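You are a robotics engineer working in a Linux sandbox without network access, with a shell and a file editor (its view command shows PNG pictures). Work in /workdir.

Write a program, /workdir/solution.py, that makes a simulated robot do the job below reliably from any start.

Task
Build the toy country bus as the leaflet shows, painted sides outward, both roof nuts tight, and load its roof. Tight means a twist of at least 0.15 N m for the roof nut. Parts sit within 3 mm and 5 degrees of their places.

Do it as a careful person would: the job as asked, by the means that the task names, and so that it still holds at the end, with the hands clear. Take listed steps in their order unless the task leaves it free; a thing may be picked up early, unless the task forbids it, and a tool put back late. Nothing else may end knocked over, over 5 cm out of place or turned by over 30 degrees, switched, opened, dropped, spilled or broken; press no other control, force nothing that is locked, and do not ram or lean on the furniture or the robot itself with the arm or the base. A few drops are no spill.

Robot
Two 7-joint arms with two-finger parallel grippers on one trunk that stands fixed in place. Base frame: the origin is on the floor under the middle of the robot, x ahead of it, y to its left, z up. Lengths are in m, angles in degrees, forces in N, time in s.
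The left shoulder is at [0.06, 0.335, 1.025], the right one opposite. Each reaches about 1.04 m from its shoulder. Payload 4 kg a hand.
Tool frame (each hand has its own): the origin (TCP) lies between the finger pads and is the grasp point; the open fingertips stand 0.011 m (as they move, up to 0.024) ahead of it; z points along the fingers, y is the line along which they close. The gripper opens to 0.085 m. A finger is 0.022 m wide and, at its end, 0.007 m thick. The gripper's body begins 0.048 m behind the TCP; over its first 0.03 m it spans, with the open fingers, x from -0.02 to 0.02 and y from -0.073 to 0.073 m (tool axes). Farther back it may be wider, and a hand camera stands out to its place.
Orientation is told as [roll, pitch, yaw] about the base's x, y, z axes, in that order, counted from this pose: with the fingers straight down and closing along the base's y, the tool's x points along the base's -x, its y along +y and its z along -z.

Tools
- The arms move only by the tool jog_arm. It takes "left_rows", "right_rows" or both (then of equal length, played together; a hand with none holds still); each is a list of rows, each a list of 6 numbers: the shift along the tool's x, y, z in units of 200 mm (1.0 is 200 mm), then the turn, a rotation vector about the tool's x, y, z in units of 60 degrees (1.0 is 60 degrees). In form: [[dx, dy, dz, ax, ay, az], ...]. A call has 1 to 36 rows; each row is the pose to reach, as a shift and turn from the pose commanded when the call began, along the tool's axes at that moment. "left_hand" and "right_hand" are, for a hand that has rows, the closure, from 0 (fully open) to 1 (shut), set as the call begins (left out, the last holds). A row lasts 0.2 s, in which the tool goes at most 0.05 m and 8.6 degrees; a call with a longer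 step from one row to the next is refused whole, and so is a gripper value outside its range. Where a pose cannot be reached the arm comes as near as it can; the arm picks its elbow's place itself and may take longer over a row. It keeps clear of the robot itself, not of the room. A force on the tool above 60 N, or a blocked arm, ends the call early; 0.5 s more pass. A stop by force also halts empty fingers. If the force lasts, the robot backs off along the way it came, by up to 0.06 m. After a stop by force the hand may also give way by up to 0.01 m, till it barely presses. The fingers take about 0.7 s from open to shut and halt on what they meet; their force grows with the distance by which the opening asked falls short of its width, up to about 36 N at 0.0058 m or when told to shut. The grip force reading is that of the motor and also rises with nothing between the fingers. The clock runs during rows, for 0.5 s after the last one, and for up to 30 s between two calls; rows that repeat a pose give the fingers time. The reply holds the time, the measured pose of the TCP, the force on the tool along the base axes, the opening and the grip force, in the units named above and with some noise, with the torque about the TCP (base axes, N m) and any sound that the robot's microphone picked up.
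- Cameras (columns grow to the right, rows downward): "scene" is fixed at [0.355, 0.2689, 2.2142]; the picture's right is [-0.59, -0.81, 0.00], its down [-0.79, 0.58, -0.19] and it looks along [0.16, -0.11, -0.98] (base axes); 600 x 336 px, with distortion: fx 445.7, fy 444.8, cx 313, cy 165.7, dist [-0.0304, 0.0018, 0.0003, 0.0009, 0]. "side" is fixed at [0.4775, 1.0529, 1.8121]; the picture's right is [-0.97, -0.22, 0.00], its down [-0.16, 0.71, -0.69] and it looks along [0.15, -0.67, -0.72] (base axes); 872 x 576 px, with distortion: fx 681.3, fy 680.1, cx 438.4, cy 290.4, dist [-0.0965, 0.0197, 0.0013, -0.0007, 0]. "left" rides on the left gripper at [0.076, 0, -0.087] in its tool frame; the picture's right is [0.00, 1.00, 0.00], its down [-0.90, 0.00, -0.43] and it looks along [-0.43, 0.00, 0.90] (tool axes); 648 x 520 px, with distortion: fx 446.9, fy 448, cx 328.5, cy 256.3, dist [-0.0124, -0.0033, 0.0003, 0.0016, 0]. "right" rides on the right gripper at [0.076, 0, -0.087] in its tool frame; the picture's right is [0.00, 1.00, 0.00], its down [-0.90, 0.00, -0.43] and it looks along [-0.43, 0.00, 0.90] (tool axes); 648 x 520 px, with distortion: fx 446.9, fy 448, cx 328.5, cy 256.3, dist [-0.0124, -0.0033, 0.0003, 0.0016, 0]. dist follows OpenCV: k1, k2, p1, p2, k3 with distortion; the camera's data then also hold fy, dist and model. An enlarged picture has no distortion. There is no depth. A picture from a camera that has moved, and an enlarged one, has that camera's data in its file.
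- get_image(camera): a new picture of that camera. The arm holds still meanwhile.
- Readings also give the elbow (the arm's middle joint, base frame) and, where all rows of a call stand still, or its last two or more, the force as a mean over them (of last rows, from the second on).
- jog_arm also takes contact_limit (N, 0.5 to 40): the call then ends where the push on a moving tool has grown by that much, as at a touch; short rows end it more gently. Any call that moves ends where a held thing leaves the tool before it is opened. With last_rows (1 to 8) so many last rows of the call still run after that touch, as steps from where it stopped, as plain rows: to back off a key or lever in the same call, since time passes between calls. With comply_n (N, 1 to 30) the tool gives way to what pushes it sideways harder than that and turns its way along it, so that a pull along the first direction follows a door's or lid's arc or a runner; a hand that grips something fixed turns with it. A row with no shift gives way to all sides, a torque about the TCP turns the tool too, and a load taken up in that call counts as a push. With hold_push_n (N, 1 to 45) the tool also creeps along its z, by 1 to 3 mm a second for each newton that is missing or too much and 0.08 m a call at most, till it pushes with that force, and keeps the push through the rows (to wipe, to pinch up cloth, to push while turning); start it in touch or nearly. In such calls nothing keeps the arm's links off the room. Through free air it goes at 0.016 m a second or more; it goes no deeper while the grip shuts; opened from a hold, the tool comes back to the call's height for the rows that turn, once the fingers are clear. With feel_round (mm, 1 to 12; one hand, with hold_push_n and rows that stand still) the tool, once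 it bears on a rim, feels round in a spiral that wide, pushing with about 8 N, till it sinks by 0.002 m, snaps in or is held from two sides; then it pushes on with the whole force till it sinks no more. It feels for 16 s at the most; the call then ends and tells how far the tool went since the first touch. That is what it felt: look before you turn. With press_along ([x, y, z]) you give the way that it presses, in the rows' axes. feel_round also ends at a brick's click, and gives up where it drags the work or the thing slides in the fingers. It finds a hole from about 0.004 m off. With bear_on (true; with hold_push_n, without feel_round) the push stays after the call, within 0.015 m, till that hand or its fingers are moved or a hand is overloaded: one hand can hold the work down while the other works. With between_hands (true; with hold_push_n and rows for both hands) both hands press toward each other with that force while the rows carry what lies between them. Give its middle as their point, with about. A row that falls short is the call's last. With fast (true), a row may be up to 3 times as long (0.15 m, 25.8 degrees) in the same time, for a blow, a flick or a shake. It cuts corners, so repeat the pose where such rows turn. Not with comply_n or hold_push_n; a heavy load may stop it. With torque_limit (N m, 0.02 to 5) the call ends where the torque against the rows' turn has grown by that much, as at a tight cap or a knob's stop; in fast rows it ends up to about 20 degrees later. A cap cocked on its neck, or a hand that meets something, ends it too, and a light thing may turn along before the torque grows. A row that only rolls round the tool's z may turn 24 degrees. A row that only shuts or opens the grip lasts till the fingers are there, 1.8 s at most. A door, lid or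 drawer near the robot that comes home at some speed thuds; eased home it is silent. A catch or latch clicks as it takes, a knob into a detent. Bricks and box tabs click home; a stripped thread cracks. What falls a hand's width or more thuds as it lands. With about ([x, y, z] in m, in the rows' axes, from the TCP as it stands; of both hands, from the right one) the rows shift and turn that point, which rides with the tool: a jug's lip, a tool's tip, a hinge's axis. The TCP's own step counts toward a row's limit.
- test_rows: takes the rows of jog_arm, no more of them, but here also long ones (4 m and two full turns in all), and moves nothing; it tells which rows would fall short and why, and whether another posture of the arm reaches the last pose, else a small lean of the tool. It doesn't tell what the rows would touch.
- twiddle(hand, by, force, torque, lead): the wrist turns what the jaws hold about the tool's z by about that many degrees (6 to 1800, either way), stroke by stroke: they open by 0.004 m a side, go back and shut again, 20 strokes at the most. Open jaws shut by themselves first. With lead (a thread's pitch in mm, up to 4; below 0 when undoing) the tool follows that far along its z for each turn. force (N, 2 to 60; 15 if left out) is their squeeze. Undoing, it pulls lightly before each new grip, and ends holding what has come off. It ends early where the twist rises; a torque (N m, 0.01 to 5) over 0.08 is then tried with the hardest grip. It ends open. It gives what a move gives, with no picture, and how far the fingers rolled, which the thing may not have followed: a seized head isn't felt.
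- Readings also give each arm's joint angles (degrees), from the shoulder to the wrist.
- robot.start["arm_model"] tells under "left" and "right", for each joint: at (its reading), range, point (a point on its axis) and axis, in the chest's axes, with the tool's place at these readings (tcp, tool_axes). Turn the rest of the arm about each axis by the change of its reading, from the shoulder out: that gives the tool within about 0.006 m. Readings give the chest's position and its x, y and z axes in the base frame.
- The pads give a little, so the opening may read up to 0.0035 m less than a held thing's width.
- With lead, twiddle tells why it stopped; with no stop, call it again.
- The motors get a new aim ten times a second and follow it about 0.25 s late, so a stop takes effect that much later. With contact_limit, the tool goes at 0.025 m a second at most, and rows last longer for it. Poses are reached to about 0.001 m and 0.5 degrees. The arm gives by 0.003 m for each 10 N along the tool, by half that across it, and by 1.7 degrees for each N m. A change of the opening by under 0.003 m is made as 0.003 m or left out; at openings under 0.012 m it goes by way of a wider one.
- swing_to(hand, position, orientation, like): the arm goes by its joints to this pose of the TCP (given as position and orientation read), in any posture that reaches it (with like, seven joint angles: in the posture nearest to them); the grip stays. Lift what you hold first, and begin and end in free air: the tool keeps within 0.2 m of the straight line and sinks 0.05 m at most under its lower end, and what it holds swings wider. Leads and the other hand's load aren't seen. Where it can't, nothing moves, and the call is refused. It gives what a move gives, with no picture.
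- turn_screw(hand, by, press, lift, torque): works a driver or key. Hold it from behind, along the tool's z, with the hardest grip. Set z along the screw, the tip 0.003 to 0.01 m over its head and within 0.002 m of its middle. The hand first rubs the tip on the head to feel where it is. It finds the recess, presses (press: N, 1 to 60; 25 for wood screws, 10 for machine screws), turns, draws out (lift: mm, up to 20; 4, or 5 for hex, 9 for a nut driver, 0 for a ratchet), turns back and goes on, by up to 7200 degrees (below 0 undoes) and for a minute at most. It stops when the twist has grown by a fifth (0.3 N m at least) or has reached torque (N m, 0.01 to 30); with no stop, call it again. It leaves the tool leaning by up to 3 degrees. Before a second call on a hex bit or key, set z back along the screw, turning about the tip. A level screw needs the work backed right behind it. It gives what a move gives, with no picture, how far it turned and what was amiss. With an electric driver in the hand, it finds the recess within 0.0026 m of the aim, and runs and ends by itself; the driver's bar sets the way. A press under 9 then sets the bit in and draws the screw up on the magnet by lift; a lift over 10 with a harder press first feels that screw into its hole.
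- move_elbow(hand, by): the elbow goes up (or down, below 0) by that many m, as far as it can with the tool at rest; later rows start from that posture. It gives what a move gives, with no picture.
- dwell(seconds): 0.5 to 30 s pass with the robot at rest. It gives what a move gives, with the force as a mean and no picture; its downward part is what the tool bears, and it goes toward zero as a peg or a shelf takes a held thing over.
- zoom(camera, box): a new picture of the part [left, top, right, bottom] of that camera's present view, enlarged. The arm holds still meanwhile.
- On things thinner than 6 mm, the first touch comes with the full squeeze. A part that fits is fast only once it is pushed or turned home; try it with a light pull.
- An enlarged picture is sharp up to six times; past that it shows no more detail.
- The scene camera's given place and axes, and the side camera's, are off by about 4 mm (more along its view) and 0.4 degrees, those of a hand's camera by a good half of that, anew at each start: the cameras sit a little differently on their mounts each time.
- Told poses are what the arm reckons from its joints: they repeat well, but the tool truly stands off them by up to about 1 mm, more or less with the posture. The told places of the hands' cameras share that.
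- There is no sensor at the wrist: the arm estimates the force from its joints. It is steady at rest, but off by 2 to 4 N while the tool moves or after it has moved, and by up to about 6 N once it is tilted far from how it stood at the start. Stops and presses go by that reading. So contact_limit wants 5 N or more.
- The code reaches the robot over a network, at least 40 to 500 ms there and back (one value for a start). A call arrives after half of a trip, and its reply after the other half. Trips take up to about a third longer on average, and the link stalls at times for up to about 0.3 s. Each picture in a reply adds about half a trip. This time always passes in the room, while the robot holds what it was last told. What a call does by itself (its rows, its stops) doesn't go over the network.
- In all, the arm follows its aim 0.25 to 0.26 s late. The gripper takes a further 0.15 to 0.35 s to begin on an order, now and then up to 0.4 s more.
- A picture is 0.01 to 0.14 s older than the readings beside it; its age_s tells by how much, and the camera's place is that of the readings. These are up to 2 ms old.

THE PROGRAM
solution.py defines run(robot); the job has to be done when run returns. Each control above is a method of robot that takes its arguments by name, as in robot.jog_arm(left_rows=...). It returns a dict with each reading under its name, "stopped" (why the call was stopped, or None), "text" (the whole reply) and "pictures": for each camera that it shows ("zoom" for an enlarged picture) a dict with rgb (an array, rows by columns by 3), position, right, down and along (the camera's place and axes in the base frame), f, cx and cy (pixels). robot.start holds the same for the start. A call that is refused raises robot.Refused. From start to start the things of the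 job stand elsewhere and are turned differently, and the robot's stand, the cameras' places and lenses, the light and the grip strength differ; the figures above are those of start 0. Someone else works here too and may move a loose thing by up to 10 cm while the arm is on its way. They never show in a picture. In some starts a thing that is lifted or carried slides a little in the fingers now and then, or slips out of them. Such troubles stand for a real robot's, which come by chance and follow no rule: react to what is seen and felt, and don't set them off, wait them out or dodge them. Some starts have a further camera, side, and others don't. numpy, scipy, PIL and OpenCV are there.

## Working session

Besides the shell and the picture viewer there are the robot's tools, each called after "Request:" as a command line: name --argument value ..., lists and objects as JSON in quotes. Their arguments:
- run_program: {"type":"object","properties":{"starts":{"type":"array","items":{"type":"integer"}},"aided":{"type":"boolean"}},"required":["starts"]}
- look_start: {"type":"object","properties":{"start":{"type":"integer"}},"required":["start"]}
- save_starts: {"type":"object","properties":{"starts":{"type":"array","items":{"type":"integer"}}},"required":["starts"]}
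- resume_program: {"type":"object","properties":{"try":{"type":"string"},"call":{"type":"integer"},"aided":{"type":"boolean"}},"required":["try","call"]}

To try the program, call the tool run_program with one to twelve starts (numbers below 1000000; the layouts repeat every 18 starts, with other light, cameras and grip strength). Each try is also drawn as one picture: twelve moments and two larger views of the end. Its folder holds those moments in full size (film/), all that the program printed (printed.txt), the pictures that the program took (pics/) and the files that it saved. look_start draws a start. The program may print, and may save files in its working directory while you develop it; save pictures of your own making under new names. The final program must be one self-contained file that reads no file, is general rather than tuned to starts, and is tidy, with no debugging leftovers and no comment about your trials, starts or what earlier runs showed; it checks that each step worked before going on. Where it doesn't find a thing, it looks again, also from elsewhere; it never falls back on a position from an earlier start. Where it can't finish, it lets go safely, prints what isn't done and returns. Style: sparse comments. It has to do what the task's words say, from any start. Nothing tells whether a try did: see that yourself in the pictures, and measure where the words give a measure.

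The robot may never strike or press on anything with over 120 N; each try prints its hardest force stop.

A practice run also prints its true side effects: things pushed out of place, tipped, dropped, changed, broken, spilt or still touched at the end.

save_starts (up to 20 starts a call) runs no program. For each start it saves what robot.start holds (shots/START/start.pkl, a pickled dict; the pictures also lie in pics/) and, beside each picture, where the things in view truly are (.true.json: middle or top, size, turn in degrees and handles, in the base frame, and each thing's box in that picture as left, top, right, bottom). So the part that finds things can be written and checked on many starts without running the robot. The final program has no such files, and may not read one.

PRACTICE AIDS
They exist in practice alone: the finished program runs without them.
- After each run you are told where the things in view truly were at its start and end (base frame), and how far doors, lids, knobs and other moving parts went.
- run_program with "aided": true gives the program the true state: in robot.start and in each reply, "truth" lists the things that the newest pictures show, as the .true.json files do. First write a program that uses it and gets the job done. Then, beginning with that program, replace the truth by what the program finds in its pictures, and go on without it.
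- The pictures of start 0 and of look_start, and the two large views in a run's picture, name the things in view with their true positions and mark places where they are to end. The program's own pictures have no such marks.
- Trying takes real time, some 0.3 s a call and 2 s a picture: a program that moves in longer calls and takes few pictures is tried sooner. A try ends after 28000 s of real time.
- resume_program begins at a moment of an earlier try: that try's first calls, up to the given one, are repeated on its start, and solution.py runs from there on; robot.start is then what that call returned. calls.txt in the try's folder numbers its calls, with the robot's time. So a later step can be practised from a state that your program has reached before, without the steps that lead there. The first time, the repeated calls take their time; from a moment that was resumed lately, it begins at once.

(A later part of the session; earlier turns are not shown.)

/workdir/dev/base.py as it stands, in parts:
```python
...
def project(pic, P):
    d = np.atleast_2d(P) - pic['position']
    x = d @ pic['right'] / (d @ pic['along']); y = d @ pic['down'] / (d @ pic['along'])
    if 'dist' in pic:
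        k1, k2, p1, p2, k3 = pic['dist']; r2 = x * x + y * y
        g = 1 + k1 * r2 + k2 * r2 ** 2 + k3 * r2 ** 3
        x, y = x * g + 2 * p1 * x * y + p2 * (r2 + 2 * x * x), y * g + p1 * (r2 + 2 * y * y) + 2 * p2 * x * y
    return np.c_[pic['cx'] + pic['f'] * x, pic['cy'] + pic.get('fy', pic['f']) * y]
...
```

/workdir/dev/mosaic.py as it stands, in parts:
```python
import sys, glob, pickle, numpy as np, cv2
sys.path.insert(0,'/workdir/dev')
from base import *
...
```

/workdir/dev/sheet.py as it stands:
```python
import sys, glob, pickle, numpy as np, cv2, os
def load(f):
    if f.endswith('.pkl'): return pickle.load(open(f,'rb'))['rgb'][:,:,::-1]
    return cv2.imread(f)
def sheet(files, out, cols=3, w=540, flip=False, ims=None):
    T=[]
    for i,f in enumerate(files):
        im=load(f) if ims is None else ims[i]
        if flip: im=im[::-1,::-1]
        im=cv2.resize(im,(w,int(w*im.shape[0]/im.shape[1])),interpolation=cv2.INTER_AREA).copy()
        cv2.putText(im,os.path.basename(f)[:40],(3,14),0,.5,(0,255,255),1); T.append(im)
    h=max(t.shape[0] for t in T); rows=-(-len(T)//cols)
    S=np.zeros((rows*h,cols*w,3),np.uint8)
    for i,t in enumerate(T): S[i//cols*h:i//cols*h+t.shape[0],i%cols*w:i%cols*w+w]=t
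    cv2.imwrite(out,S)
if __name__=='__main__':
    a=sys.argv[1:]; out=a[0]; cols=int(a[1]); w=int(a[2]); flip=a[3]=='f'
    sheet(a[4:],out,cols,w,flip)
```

View /workdir/v/a.png

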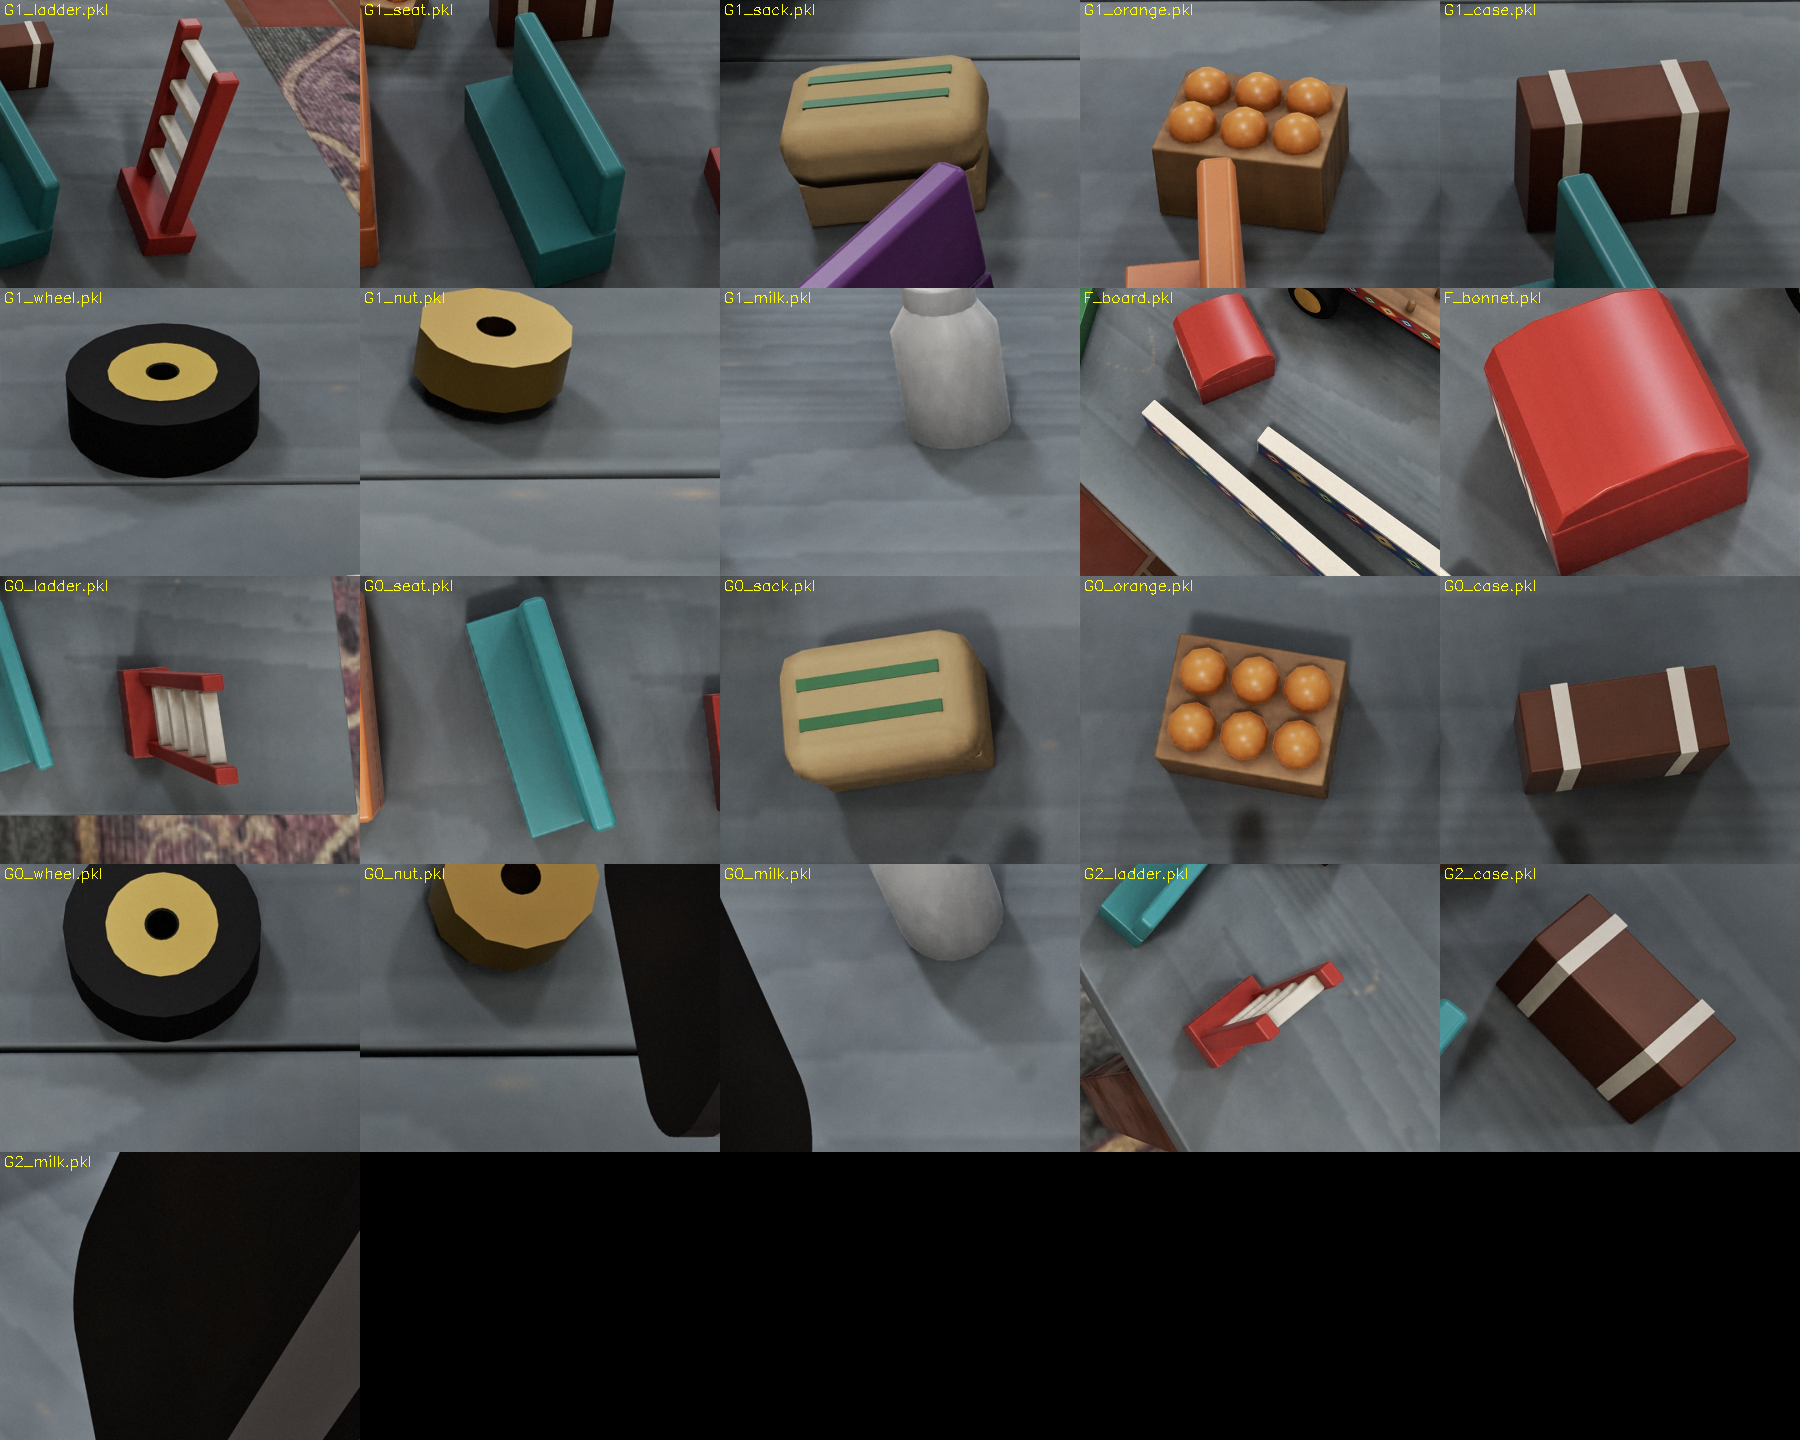

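```bash
cd /workdir && head -12 runs/003_start0/printed.txt; cat > dev/rect.py <<'EOF'
import sys, pickle, numpy as np, cv2
sys.path.insert(0,'/workdir/dev')
from base import *
def rect(files, c, yaw, z, hx, hy, s=5000):
    X,Y=np.meshgrid(np.arange(-hx,hx,1/s),np.arange(hy,-hy,-1/s))
    a=np.radians(yaw); P=np.stack([c[0]+X*np.cos(a)-Y*np.sin(a),c[1]+X*np.sin(a)+Y*np.cos(a),X*0+z],-1)
    out=np.zeros(X.shape+(3,),np.uint8)
    for f in files:
        p=pickle.load(open(f,'rb')); uv=project(p,P.reshape(-1,3)).reshape(X.shape+(2,)).astype(np.float32)
        w=cv2.remap(p['rgb'],uv[...,0],uv[...,1],cv2.INTER_LINEAR); m=(uv[...,0]>2)&(uv[...,1]>2)&(uv[...,0]<645)&(uv[...,1]<517)
        out[m]=w[m]
    out=out[:,:,::-1].copy()
    for x in np.arange(-0.18,0.181,0.02):
        u=int(round((x+hx)*s)); cv2.line(out,(u,0),(u,8),(255,255,0)); cv2.putText(out,'%d'%round(x*1000),(u-12,22),0,.4,(255,255,0))
    return out
if __name__=='__main__':
    R='/workdir/runs/004_start0/'
    a=rect([R+f'A_ch{i}.pkl' for i in range(3)],[0.777,0.073],-92,0.799,0.18,0.065)
    b=rect([R+f'C_rf{i}.pkl' for i in range(2)],[0.772,0.416],-99,0.757,0.18,0.065)
    cv2.imwrite('/workdir/v/a.png',np.vstack([a,b]))
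EOF
python3 dev/rect.py
```

```text
t: 2.4
left_position: [0.7197, 0.0598, 1.0503]
left_orientation: [-0.1, -37.9, 0.1]
left_ft_force: [0.8, -4.7, -0.1]
left_moment: [0.5, 0.28, 0.43]
left_gripper_width: 0.0851
left_gripper_force: 0.1
left_joint angles: [16.3, 36.9, -25.7, 69.4, 46.7, 50.9, 124.8]
left_elbow: [0.3021, 0.2659, 1.3629]
right_position: [0.4712, -0.2709, 1.0437]
right_orientation: [0.1, -0.1, -0.1]
right_ft_force: [0.1, -0.1, -0.7]
```

View /workdir/v/a.png

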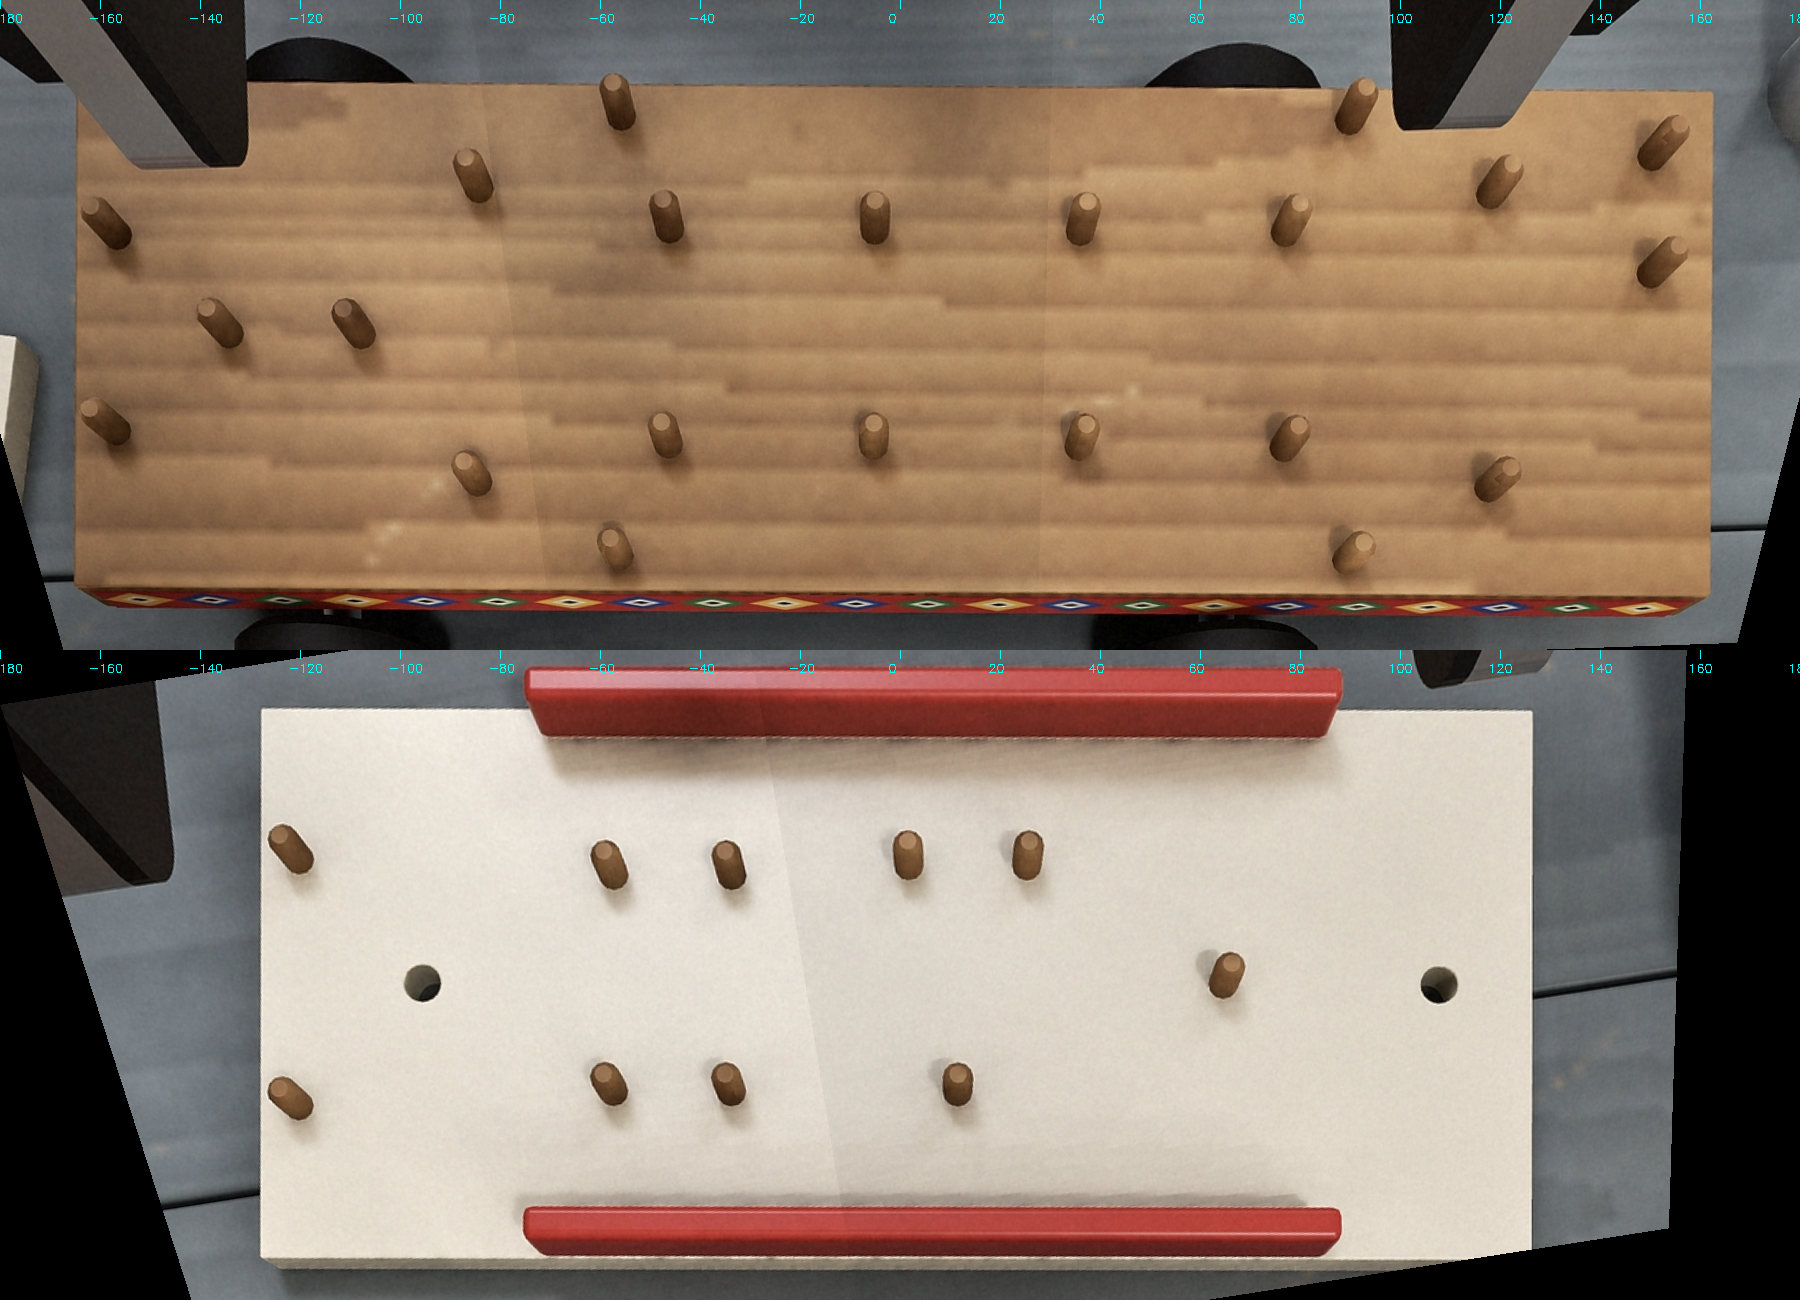

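```bash
cd /workdir/dev && cat > base.py <<'EOF'
import numpy as np, cv2, pickle, time
from scipy.spatial.transform import Rotation as Rot
R0 = np.diag([-1.0, 1.0, -1.0])
def rpy(o): return Rot.from_euler('xyz', o, degrees=True).as_matrix() @ R0
def to_rpy(R): return Rot.from_matrix(R @ R0).as_euler('xyz', degrees=True)
def rz(a): return Rot.from_euler('z', a, degrees=True).as_matrix()
def ry(a): return Rot.from_euler('y', a, degrees=True).as_matrix()
def rx(a): return Rot.from_euler('x', a, degrees=True).as_matrix()
def unit(v): v = np.array(v, float); return v / np.linalg.norm(v)
CAM_P = np.array([0.076, 0, -0.087]); CAM_A = unit([-0.43, 0, 0.903])
CAM_R = np.c_[[0, 1, 0], np.cross(CAM_A, [0, 1, 0]), CAM_A]
def look_pose(eye, target, down):
    a = unit(np.array(target) - eye); r = unit(np.cross(down, a)); d = np.cross(a, r)
    R = np.c_[r, d, a] @ CAM_R.T
    return np.array(eye) - R @ CAM_P, R
class Bot:
    def __init__(s, robot):
        s.r = robot; s.last = robot.start; s.n = 0
    def meas(s, h):
        return np.array(s.last[h + '_position'], float), rpy(s.last[h + '_orientation'])
    def rows(s, h, p, R, step=0.045, ang=8.0):
        p0, Rc = s.meas(h)
        d = Rc.T @ (np.array(p) - p0); w = Rot.from_matrix(Rc.T @ R).as_rotvec(degrees=True)
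        n = int(max(1, np.ceil(np.linalg.norm(d) / step), np.ceil(np.linalg.norm(w) / ang)))
        return [list(np.r_[d / 0.2, w / 60] * (i + 1) / n) for i in range(n)]
    def move(s, h, p=None, R=None, grip=None, step=0.045, hold=0, say=True, **kw):
        if R is None: R = s.meas(h)[1]
        if p is None: p = s.meas(h)[0]
        rows = s.rows(h, p, R, step)
        rows += [rows[-1]] * hold
        a = {h + '_rows': [[float(x) for x in r] for r in rows]}
        if grip is not None: a[h + '_hand'] = grip
        s.last = r = s.r.jog_arm(**a, **kw)
        p1, R1 = s.meas(h)
        extra = [l for l in r['text'].split('\n') if not any(l.startswith(k) for k in ('t:', 'left_', 'right_', 'chest', 'left joints', 'right joints'))]
        if say: print(h[0], 't', r['t'], 'err', np.round((p1 - p) * 1000, 1), np.round(Rot.from_matrix(R1 @ R.T).as_rotvec(degrees=True), 1), 'q', r[h + '_joint angles'], 'F', r[h + '_ft_force'], 'w', r[h + '_gripper_width'], r[h + '_gripper_force'], r['stopped'] or '', extra or '')
        return r
    def grip(s, h, width):
        s.last = r = s.r.jog_arm(**{h + '_rows': [[0.0] * 6], h + '_hand': float(np.clip(1 - width / 0.085, 0, 1))})
        print(h[0], 'grip', width, '->', r[h + '_gripper_width'], r[h + '_gripper_force'], 'F', r[h + '_ft_force'], r['t'], r['stopped'] or '')
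        return r
    def save(s, name, pic):
        pic = dict(pic); pic['state'] = {k: v for k, v in s.last.items() if k.startswith(('left_', 'right_'))}
        pickle.dump(pic, open(f'{name}.pkl', 'wb'))
    def snap(s, cam, name):
        pic = s.r.get_image(camera=cam)['pictures'][cam]; s.save(name, pic); return pic
def project(pic, P):
    d = np.atleast_2d(P) - pic['position']
    x = d @ pic['right'] / (d @ pic['along']); y = d @ pic['down'] / (d @ pic['along'])
    if 'dist' in pic:
        k1, k2, p1, p2, k3 = pic['dist']; r2 = x * x + y * y
        g = 1 + k1 * r2 + k2 * r2 ** 2 + k3 * r2 ** 3
        x, y = x * g + 2 * p1 * x * y + p2 * (r2 + 2 * x * x), y * g + p1 * (r2 + 2 * y * y) + 2 * p2 * x * y
    return np.c_[pic['cx'] + pic['f'] * x, pic['cy'] + pic.get('fy', pic['f']) * y]
def zoom_at(b, cam, pic, P, half, name):
    u, v = project(pic, P)[0]
    H, W = pic['rgb'].shape[:2]
    hw = pic['f'] * half / ((np.array(P) - pic['position']) @ pic['along']); hw = min(hw, W / 2); hh = hw * H / W
    u = np.clip(u, hw, W - hw); v = np.clip(v, hh, H - hh)
    r = b.r.zoom(camera=cam, box=[float(u - hw), float(v - hh), float(u + hw), float(v + hh)])
    b.save(name, r['pictures']['zoom'])
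    return r['pictures']['zoom']
EOF
cat > e3.py <<'EOF'
def run(robot):
    t0 = time.time()
    b = Bot(robot)
    b.move('left', [0.52, 0.15, 1.0], rpy([0, 0, 90]))
    p, R = look_pose(np.array([0.52, -0.20, 1.06]), [0.52, 0.15, 1.06], [0, 0, -1])
    b.move('right', [0.47, -0.27, 1.04], rpy([0, 0, -90]))
    b.move('right', p, R)
    for w in (0.085, 0.06, 0.04, 0.02, 0.0):
        b.grip('left', w)
        pic = b.snap('right', 'full')
        zoom_at(b, 'right', pic, [0.52, 0.15, 1.04], 0.1, f'g90_{int(w*1000):02d}')
    b.move('left', [0.52, 0.15, 1.0], rpy([0, 0, 180]))
    pic = b.snap('right', 'g180_full')
    zoom_at(b, 'right', pic, [0.56, 0.15, 1.07], 0.12, 'g180_00')
    b.move('left', [0.52, 0.22, 1.0], rpy([0, 0, 270]))
    b.move('left', [0.52, 0.22, 1.0], rpy([0, 0, 180]))
    b.move('left', [0.52, 0.22, 1.0], rpy([0, 0, 90]))
    pic = b.snap('right', 'g90_full')
    print('real', time.time() - t0)
EOF
cat base.py e3.py > ../solution.py
```

```text
(no output)
```

Request:
run_program --starts '[0]'

```text
start 0: the program ran to its end; ended at 30 s after 25 calls; force stops 0; side effects: none; picture: runs/005_start0/film.png
truly, at the start (base frame, m): bus chassis middle [0.777, 0.073, 0.769], turned -92.0 degrees; radiator grille middle [0.589, 0.514, 0.761], turned -86.0 degrees; bus bonnet middle [0.646, 0.225, 0.76], turned -118.0 degrees; windscreen frame middle [0.598, 0.46, 0.792], turned -77.0 degrees; bus tailboard middle [0.593, 0.385, 0.792], turned -94.0 degrees; green bus seat middle [0.627, -0.077, 0.765], turned -86.0 degrees; orange bus seat middle [0.586, -0.228, 0.765], turned -84.0 degrees; purple bus seat middle [0.614, -0.153, 0.765], turned -116.0 degrees; teal bus seat middle [0.581, -0.297, 0.765], turned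 -73.0 degrees; bus side board middle [0.578, 0.141, 0.751], turned -91.0 degrees; bus side board middle [0.614, 0.07, 0.751], turned -89.0 degrees; bus roof middle [0.772, 0.416, 0.751], turned -99.0 degrees; roof crest middle [0.586, 0.32, 0.751], turned -56.0 degrees; bus ladder middle [0.569, -0.371, 0.792], turned -86.0 degrees; toy coffee sack middle [0.696, -0.144, 0.755], turned -81.0 degrees; toy orange load middle [0.671, -0.236, 0.754], turned -100.0 degrees
truly, at the end (base frame, m): bus chassis middle [0.777, 0.073, 0.769], turned -92.0 degrees; radiator grille middle [0.589, 0.514, 0.761], turned -86.0 degrees; bus bonnet middle [0.646, 0.225, 0.76], turned -118.0 degrees; windscreen frame middle [0.598, 0.46, 0.792], turned -77.0 degrees; bus tailboard middle [0.593, 0.385, 0.792], turned -94.0 degrees; green bus seat middle [0.627, -0.077, 0.765], turned -86.0 degrees; orange bus seat middle [0.586, -0.228, 0.765], turned -84.0 degrees; purple bus seat middle [0.614, -0.153, 0.765], turned -116.0 degrees; teal bus seat middle [0.581, -0.297, 0.765], turned -73.0 degrees; bus side board middle [0.578, 0.141, 0.751], turned -91.0 degrees; bus side board middle [0.614, 0.07, 0.751], turned -89.0 degrees; bus roof middle [0.772, 0.416, 0.751], turned -99.0 degrees; roof crest middle [0.586, 0.32, 0.751], turned -56.0 degrees; bus ladder middle [0.569, -0.371, 0.792], turned -86.0 degrees; toy coffee sack middle [0.696, -0.144, 0.755], turned -81.0 degrees; toy orange load middle [0.671, -0.236, 0.754], turned -100.0 degrees
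l t 3.0 err [0.1 0.5 0.1] [-0.1 -0.   0.3] q [10.3, 28.5, -17.6, 78.9, 8.6, 73.9, 61.4] F [0.3, -0.2, 0.3] w 0.0851 0.1  
r t 6.0 err [ 0.5 -0.2 -0.1] [ 0.2 -0.  -0.3] q [-26.3, 22.0, -49.2, 88.5, 16.7, 77.2, 65.2] F [1.0, 1.0, -0.8] w 0.0851 0.0  
r t 9.7 err [-1.6  1.5 -0.3] [ 0.2 -0.   0.5] q [-44.7, 105.6, -82.0, 98.4, -27.5, 45.9, 127.6] F [0.8, -0.9, -0.4] w 0.0851 0.1  
l grip 0.085 -> 0.0851 0.1 F [0.2, -0.4, 0.3] 10.5 
l grip 0.06 -> 0.0603 0.2 F [0.2, -0.3, 0.2] 12.3 
l grip 0.04 -> 0.0403 0.0 F [0.1, -0.3, 0.2] 13.9 
l grip 0.02 -> 0.0204 0.0 F [0.0, -0.4, 0.2] 15.5 
l grip 0.0 -> 0.0 26.7 F [0.0, -0.4, 0.2] 17.2 
l t 20.6 err [ 0.3 -0.8 -0.5] [-0.1  0.1  0.1] q [22.7, 27.3, 2.4, 79.2, -1.2, 73.6, -20.4] F [0.9, -0.2, 0.5] w 0.0 26.0  
l t 24.1 err [-0.2  0.4  0.7] [-0.  -0.2 -0.1] q [28.6, 24.9, 23.3, 84.6, -10.0, 72.3, -94.2] F [-0.5, -0.4, 1.7] w 0.0 26.6  
l t 27.1 err [ 0.  -0.3 -0.3] [ 0.1  0.4 -0.2] q [15.3, 24.7, 3.0, 83.3, -1.3, 72.4, -12.0] F [-2.3, 1.3, -0.7] w 0.0 26.2  
l t 30.1 err [-0.2 -0.1 -0.4] [ 0.3 -0.3 -0. ] q [2.4, 25.5, -17.1, 83.5, 8.0, 71.9, 69.6] F [0.5, -1.7, -0.6] w 0.0 25.9  
real 32.14123487472534
```

```bash
cd /workdir && cat > dev/grect.py <<'EOF'
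import sys, pickle, numpy as np, cv2
sys.path.insert(0,'/workdir/dev')
from base import *
def tool_rect(f, axis, off, u0,u1, s=3500):
    p=pickle.load(open(f,'rb')); st=p['state']; P0=np.array(st['left_position']); R=rpy(st['left_orientation'])
    U,Z=np.meshgrid(np.arange(u0,u1,1/s),np.arange(-0.15,0.035,1/s))
    L=np.stack([U*0+off,U,Z],-1) if axis=='y' else np.stack([U,U*0+off,Z],-1)
    uv=project(p,L.reshape(-1,3)@R.T+P0).reshape(U.shape+(2,)).astype(np.float32)
    o=cv2.remap(p['rgb'],uv[...,0],uv[...,1],cv2.INTER_LINEAR)[:,:,::-1]
    o=(255*(o/255.)**0.55).astype(np.uint8).copy()
    for a in np.arange(-0.12,0.13,0.02):
        u=int(round((a-u0)*s)); o[::4,max(min(u,o.shape[1]-1),0)]=(255,255,0); cv2.putText(o,'%d'%round(a*1000),(u-10,o.shape[0]-4),0,.4,(0,255,255))
    for z in np.arange(-0.14,0.03,0.02):
        v=int(round((z+0.15)*s)); o[v,::4]=(255,255,0); cv2.putText(o,'%d'%round(z*1000),(2,v),0,.4,(0,255,255))
    return o
R='/workdir/runs/005_start0/'
a=[tool_rect(R+'g90_85.pkl','y',-0.0,-0.085,0.085),tool_rect(R+'g90_20.pkl','y',0,-0.075,0.075),tool_rect(R+'g180_00.pkl','x',0,-0.06,0.14)]
cv2.imwrite('/workdir/v/a.png',np.hstack(a))
EOF
python3 dev/grect.py
```

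```text
(no output)
```

View /workdir/v/a.png

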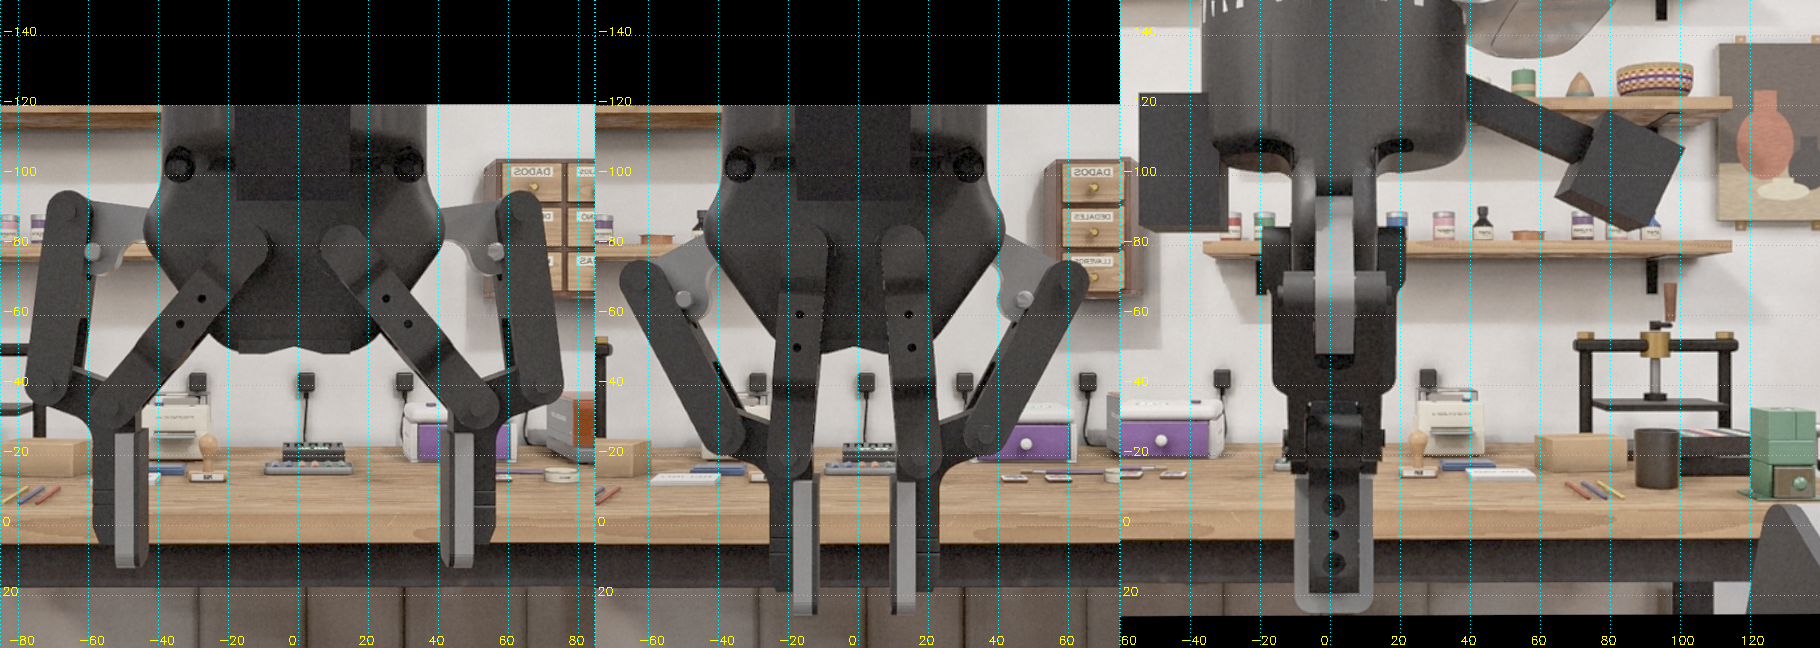

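```bash
cd /workdir/dev && cat > e4.py <<'EOF'
def run(robot):
    b = Bot(robot)
    T = {}
    for t in robot.start['truth']: T.setdefault(t['name'], t)
    def show(h, name, off, tip, opening, half, tag, across=False):
        o = 'left' if h == 'right' else 'right'; sg = 1 if h == 'left' else -1
        t = T[name]; c = np.array(t['centre']); c[2] = 0.74
        R = rpy([0, 0, t['yaw'] + 270 - (90 if across else 0)])
        p = c + rz(t['yaw']) @ [off, 0, 0] + [0, 0, tip + 0.023]
        up = np.array([p[0], p[1], 0.93])
        b.move(h, up, R, grip=1 - opening / 0.085, say=False); b.move(h, p + [0, 0, 0.03], R, say=False); b.move(h, p, R, step=0.01)
        b.grip(h, 0)
        pic = b.snap(h, tag + '_held')
        b.move(h, up, R, say=False)
        Rs = rx(-sg * 70) @ R; ps = np.array([0.5, sg * 0.2, 0.98])
        b.move(h, ps, Rs)
        ctr = ps + Rs @ R.T @ (c - p)
        eye = ctr + rx(-sg * 80) @ [0, 0, -0.27]
        b.move(o, *look_pose(eye, ctr, [0, 0, -1]))
        pic = b.snap(o, tag + '_full'); zoom_at(b, o, pic, ctr, half, tag + '_under')
        b.move(h, up, R, say=False); b.move(h, p + [0, 0, 0.01], R, say=False); b.move(h, p + [0, 0, 0.0005], R, step=0.005, say=False)
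        b.grip(h, opening); b.move(h, up, R, say=False)
    b.move('left', [0.5, 0.25, 1.0], rpy([0, 0, 90]), say=False)
    b.move('right', [0.5, -0.25, 1.0], rpy([0, 0, -90]), say=False)
    show('right', 'teal bus seat', 0.0095, 0.035, 0.03, 0.05, 'seat')
    show('right', 'bus ladder', 0.0, 0.085, 0.03, 0.04, 'ladder')
    show('right', 'toy coffee sack', 0.0, 0.012, 0.065, 0.04, 'sack')
    b.move('right', [0.5, -0.3, 1.0], rpy([0, 0, -90]), say=False)
    b.move('left', [0.5, 0.25, 1.0], rpy([0, 0, 90]), say=False)
    show('left', 'radiator grille', 0.005, 0.025, 0.035, 0.06, 'grille')
    show('left', 'bus bonnet', 0.0, 0.015, 0.075, 0.045, 'bonnet')
    show('left', 'windscreen frame', -0.002, 0.07, 0.035, 0.065, 'screen')
    show('left', 'bus tailboard', 0.0, 0.07, 0.035, 0.065, 'tail')
    show('left', 'roof crest', 0.0, 0.006, 0.035, 0.055, 'crest')
EOF
cat base.py e4.py > ../solution.py
```

```text
(no output)
```

Request:
run_program --starts '[0]' --aided true

```text
start 0: the program ran to its end; ended at 177 s after 124 calls; force stops 0; side effects: none; picture: runs/006_start0/film.png
truly, at the start (base frame, m): bus chassis middle [0.777, 0.073, 0.769], turned -92.0 degrees; radiator grille middle [0.589, 0.514, 0.761], turned -86.0 degrees; bus bonnet middle [0.646, 0.225, 0.76], turned -118.0 degrees; windscreen frame middle [0.598, 0.46, 0.792], turned -77.0 degrees; bus tailboard middle [0.593, 0.385, 0.792], turned -94.0 degrees; green bus seat middle [0.627, -0.077, 0.765], turned -86.0 degrees; orange bus seat middle [0.586, -0.228, 0.765], turned -84.0 degrees; purple bus seat middle [0.614, -0.153, 0.765], turned -116.0 degrees; teal bus seat middle [0.581, -0.297, 0.765], turned -73.0 degrees; bus side board middle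 [0.578, 0.141, 0.751], turned -91.0 degrees; bus side board middle [0.614, 0.07, 0.751], turned -89.0 degrees; bus roof middle [0.772, 0.416, 0.751], turned -99.0 degrees; roof crest middle [0.586, 0.32, 0.751], turned -56.0 degrees; bus ladder middle [0.569, -0.371, 0.792], turned -86.0 degrees; toy coffee sack middle [0.696, -0.144, 0.755], turned -81.0 degrees; toy orange load middle [0.671, -0.236, 0.754], turned -100.0 degrees
truly, at the end (base frame, m): bus chassis middle [0.777, 0.073, 0.769], turned -92.0 degrees; radiator grille middle [0.59, 0.514, 0.761], turned -86.0 degrees; bus bonnet middle [0.645, 0.225, 0.76], turned -118.0 degrees; windscreen frame middle [0.597, 0.46, 0.792], turned -77.0 degrees; bus tailboard middle [0.593, 0.386, 0.792], turned -94.0 degrees; green bus seat middle [0.627, -0.077, 0.765], turned -86.0 degrees; orange bus seat middle [0.586, -0.228, 0.765], turned -84.0 degrees; purple bus seat middle [0.614, -0.153, 0.765], turned -116.0 degrees; teal bus seat middle [0.62, -0.291, 0.765], turned -66.0 degrees; bus side board middle [0.578, 0.141, 0.751], turned -91.0 degrees; bus side board middle [0.614, 0.07, 0.751], turned -89.0 degrees; bus roof middle [0.772, 0.416, 0.751], turned -99.0 degrees; roof crest middle [0.595, 0.326, 0.751], turned -56.0 degrees; bus ladder middle [0.57, -0.371, 0.792], turned -86.0 degrees; toy coffee sack middle [0.696, -0.144, 0.755], turned -81.0 degrees; toy orange load middle [0.671, -0.236, 0.754], turned -100.0 degrees
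asured one ['the right forearm leant on something, up to 55 N', 'hardest press of base, trunk or arm so far: 52 N', 'stops so far: 6', 'stopped in row 1 (right hand): the arm was blocked (forearm on something outside); the commanded pose is now the measured one']
l grip 0.035 -> 0.0355 0.0 F [-0.7, 0.3, 1.9] 140.3 
l t 145.0 err [-0.7 -1.1 -0.6] [-0.2  0.1 -0.1] q [-4.6, 42.9, 2.5, 84.6, -2.3, 52.7, 11.9] F [0.4, 0.2, 0.5] w 0.0355 0.1  ['the right forearm leant on something, up to 16 N', 'hardest press of base, trunk or arm so far: 52 N', 'stops so far: 6']
l grip 0 -> 0.0159 35.5 F [-0.6, -1.5, 0.4] 146.3 
l t 150.1 err [ 0.5  0.3 -0.7] [-0.   0.3 -0. ] q [-35.3, 45.0, -23.6, 100.6, -52.4, 73.3, 51.7] F [2.4, -0.5, 5.8] w 0.0159 36.0  ['the right forearm leant on something, up to 17 N', 'hardest press of base, trunk or arm so far: 52 N', 'stops so far: 6']
r t 151.0 err [-10.5  11.1  46.1] [-3.4 -3.3  1.2] q [-36.8, 120.9, -79.1, 91.2, -22.0, 51.8, 140.0] F [2.1, -1.0, -0.5] w 0.0648 0.0 stopped in row 1 (right hand): the arm was blocked (forearm on something outside); the commanded pose is now the measured one ['the right forearm leant on something, up to 78 N', 'hardest press of base, trunk or arm so far: 71 N', 'stops so far: 7', 'stopped in row 1 (right hand): the arm was blocked (forearm on something outside); the commanded pose is now the measured one']
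l grip 0.035 -> 0.0352 0.1 F [-0.7, 0.4, -0.8] 157.3 
l t 163.0 err [-0.4 -0.2 -0.8] [ 0.4  0.  -0.1] q [7.2, 47.9, 10.0, 89.4, -10.2, 43.6, -27.0] F [-1.1, -1.3, -0.5] w 0.0352 0.0  ['the right forearm leant on something, up to 12 N', 'hardest press of base, trunk or arm so far: 71 N', 'stops so far: 7']
l grip 0 -> 0.0118 35.7 F [-1.6, -0.7, -0.5] 164.2 
l t 168.2 err [-0.1 -0.1  0.6] [-0.3  0.  -0.1] q [-29.1, 43.2, -13.7, 100.9, -57.0, 78.6, 17.6] F [2.3, -1.2, 8.4] w 0.0118 35.4  ['the right forearm leant on something, up to 13 N', 'hardest press of base, trunk or arm so far: 71 N', 'stops so far: 7']
r t 169.1 err [ -9.5 -49.8  27.6] [-2.8 -3.6  1.1] q [-36.6, 120.8, -79.3, 91.0, -22.4, 52.2, 140.4] F [0.4, -0.8, 0.0] w 0.0648 0.0 stopped in row 2 (right hand): the arm was blocked; the commanded pose is now the measured one ['the right forearm leant on something, up to 48 N', 'hardest press of base, trunk or arm so far: 71 N', 'stops so far: 8', 'stopped in row 2 (right hand): the arm was blocked; the commanded pose is now the measured one']
l grip 0.035 -> 0.0352 0.1 F [0.3, 1.0, 0.2] 175.9
```

```bash
cd /workdir && R=runs/006_start0; head -24 $R/printed.txt | cut -c1-260; python3 dev/sheet.py v/a.png 4 450 n $R/{seat,ladder,sack,grille,bonnet,screen,tail,crest}_under.pkl $R/{seat,ladder,grille,screen}_held.pkl
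```

```text
r t 11.2 err [-0.8 -0.3 -0.1] [ 0.2 -0.1  0. ] q [-9.9, 46.8, -20.7, 88.4, 19.9, 48.3, -1.1] F [-0.2, 1.4, 0.0] w 0.0303 0.3  
r grip 0 -> 0.0081 35.8 F [-0.7, 1.4, -0.7] 12.6 
r t 16.5 err [-0.6 -0.6  0.5] [ 0.1 -0.3 -0.1] q [-53.1, 57.5, -56.7, 100.5, -29.2, 56.5, 45.1] F [2.2, -0.4, -1.1] w 0.0081 35.7  
l t 20.4 err [ 1.1 13.5  7.3] [ 6.9 -0.7  0. ] q [-31.0, 103.8, -56.5, 92.2, -52.7, 63.3, 161.8] F [3.4, -2.9, 8.0] w 0.0851 0.1 stopped in row 16 (left hand): the arm was blocked (hand on something outside); the commanded pose is now the measured one ['the le
r grip 0.03 -> 0.03 0.0 F [0.0, 0.1, -0.9] 26.9 
r t 31.7 err [-0.9  0.4 -0.6] [0.1 0.  0. ] q [-15.9, 40.6, -18.4, 89.1, 14.9, 52.8, -3.4] F [0.9, 0.2, -1.8] w 0.0296 0.0  ['the left wrist leant on something, up to 8 N', 'stops so far: 1']
r grip 0 -> 0.0056 33.9 F [0.8, 0.1, -1.8] 33.1 
r t 37.7 err [-0.1  1.  -0.7] [ 0.2 -0.   0. ] q [-50.3, 54.8, -50.9, 100.4, -34.7, 59.2, 36.8] F [0.3, -0.4, -1.1] w 0.0056 34.0  ['the left wrist leant on something, up to 9 N', 'stops so far: 1']
l t 38.6 err [ -4.7 -25.7  38.8] [ 5.6 -1.4 -0.2] q [-31.3, 104.0, -56.8, 92.1, -52.1, 64.5, 161.8] F [5.0, -2.6, 9.6] w 0.0851 0.0 stopped in row 1 (left hand): the arm was blocked (hand on something outside); the commanded pose is now the measured one ['the 
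r grip 0.03 -> 0.03 0.0 F [1.9, 0.9, -1.6] 45.9 
r t 52.9 err [-0.3  0.1  0. ] [0.1 0.1 0.1] q [10.1, 64.8, -16.9, 50.1, 16.4, 67.1, -14.9] F [0.3, 1.2, -1.5] w 0.0648 0.0  ['the left wrist leant on something, up to 15 N', 'hardest press of base, trunk or arm so far: 40 N', 'stops so far: 2']
r grip 0 -> 0.0481 35.5 F [0.9, 0.7, 0.4] 54.9 
r t 59.9 err [ 0.2 -0.7 -0.3] [-0.3 -0.2  0.2] q [-53.5, 58.7, -58.5, 99.9, -26.7, 56.0, 34.6] F [2.2, 0.1, -0.8] w 0.0481 35.5  ['the left wrist leant on something, up to 17 N', 'hardest press of base, trunk or arm so far: 40 N', 'stops so far: 2']
l t 60.9 err [-2.6 43.2 16.8] [ 5.1 -1.6  0.1] q [-31.2, 104.2, -57.2, 91.8, -52.2, 64.6, 162.0] F [4.3, -2.4, 8.4] w 0.0851 0.1 stopped in row 2 (left hand): the arm was blocked (forearm on something outside); the commanded pose is now the measured one ['the 
r grip 0.065 -> 0.0648 0.0 F [0.2, 0.6, -1.0] 68.8 
l t 82.9 err [ 0.7 -0.4  1.8] [ 0.1 -0.1  0.1] q [-15.5, 48.9, 5.7, 81.1, -5.6, 50.0, 18.8] F [-0.2, -2.7, 0.7] w 0.0344 0.0  ['hardest press of base, trunk or arm so far: 49 N', 'stops so far: 3']
l grip 0 -> 0.0141 35.6 F [1.1, 1.0, 1.2] 84.3 
l t 88.7 err [0.3 0.2 0.3] [0.1 0.  0.2] q [-33.1, 43.9, -19.8, 101.0, -54.5, 75.1, 45.4] F [4.4, -2.1, 5.6] w 0.0141 36.0  ['hardest press of base, trunk or arm so far: 49 N', 'stops so far: 3']
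r t 92.6 err [ -0.8 -21.5  11.3] [-8.4 -0.9  0.4] q [-37.2, 120.8, -78.6, 91.3, -19.7, 47.0, 136.8] F [0.6, 0.7, 1.2] w 0.0648 0.0 stopped in row 16 (right hand): the arm was blocked; the commanded pose is now the measured one ['the right forearm leant on some
l grip 0.035 -> 0.0348 0.0 F [1.7, -0.8, -0.9] 99.7 
l t 107.2 err [-0.2 -0.2  0.6] [-0.1  0.  -0.1] q [8.9, 54.2, -2.1, 71.6, 2.0, 54.4, 16.8] F [2.4, -1.5, 1.2] w 0.0747 0.0  ['the right forearm leant on something, up to 16 N', 'hardest press of base, trunk or arm so far: 49 N', 'stops so far: 4']
l grip 0 -> 0.0559 35.2 F [1.0, -1.2, -0.9] 109.2 
l t 113.2 err [ 0.   0.2 -0.2] [-0.3  0.1 -0.1] q [-40.6, 47.4, -32.4, 100.4, -47.8, 69.0, 72.0] F [3.3, -2.9, 4.7] w 0.0559 35.5  ['the right forearm leant on something, up to 17 N', 'hardest press of base, trunk or arm so far: 49 N', 'stops so far: 4']
r t 114.2 err [  1.1 -31.1  11. ] [-6.8 -1.6 -0.4] q [-37.0, 121.1, -79.1, 91.2, -20.9, 47.7, 138.6] F [0.7, -0.9, 0.0] w 0.0648 0.1 stopped in row 2 (right hand): the arm was blocked; the commanded pose is now the measured one ['the right forearm leant on som
```

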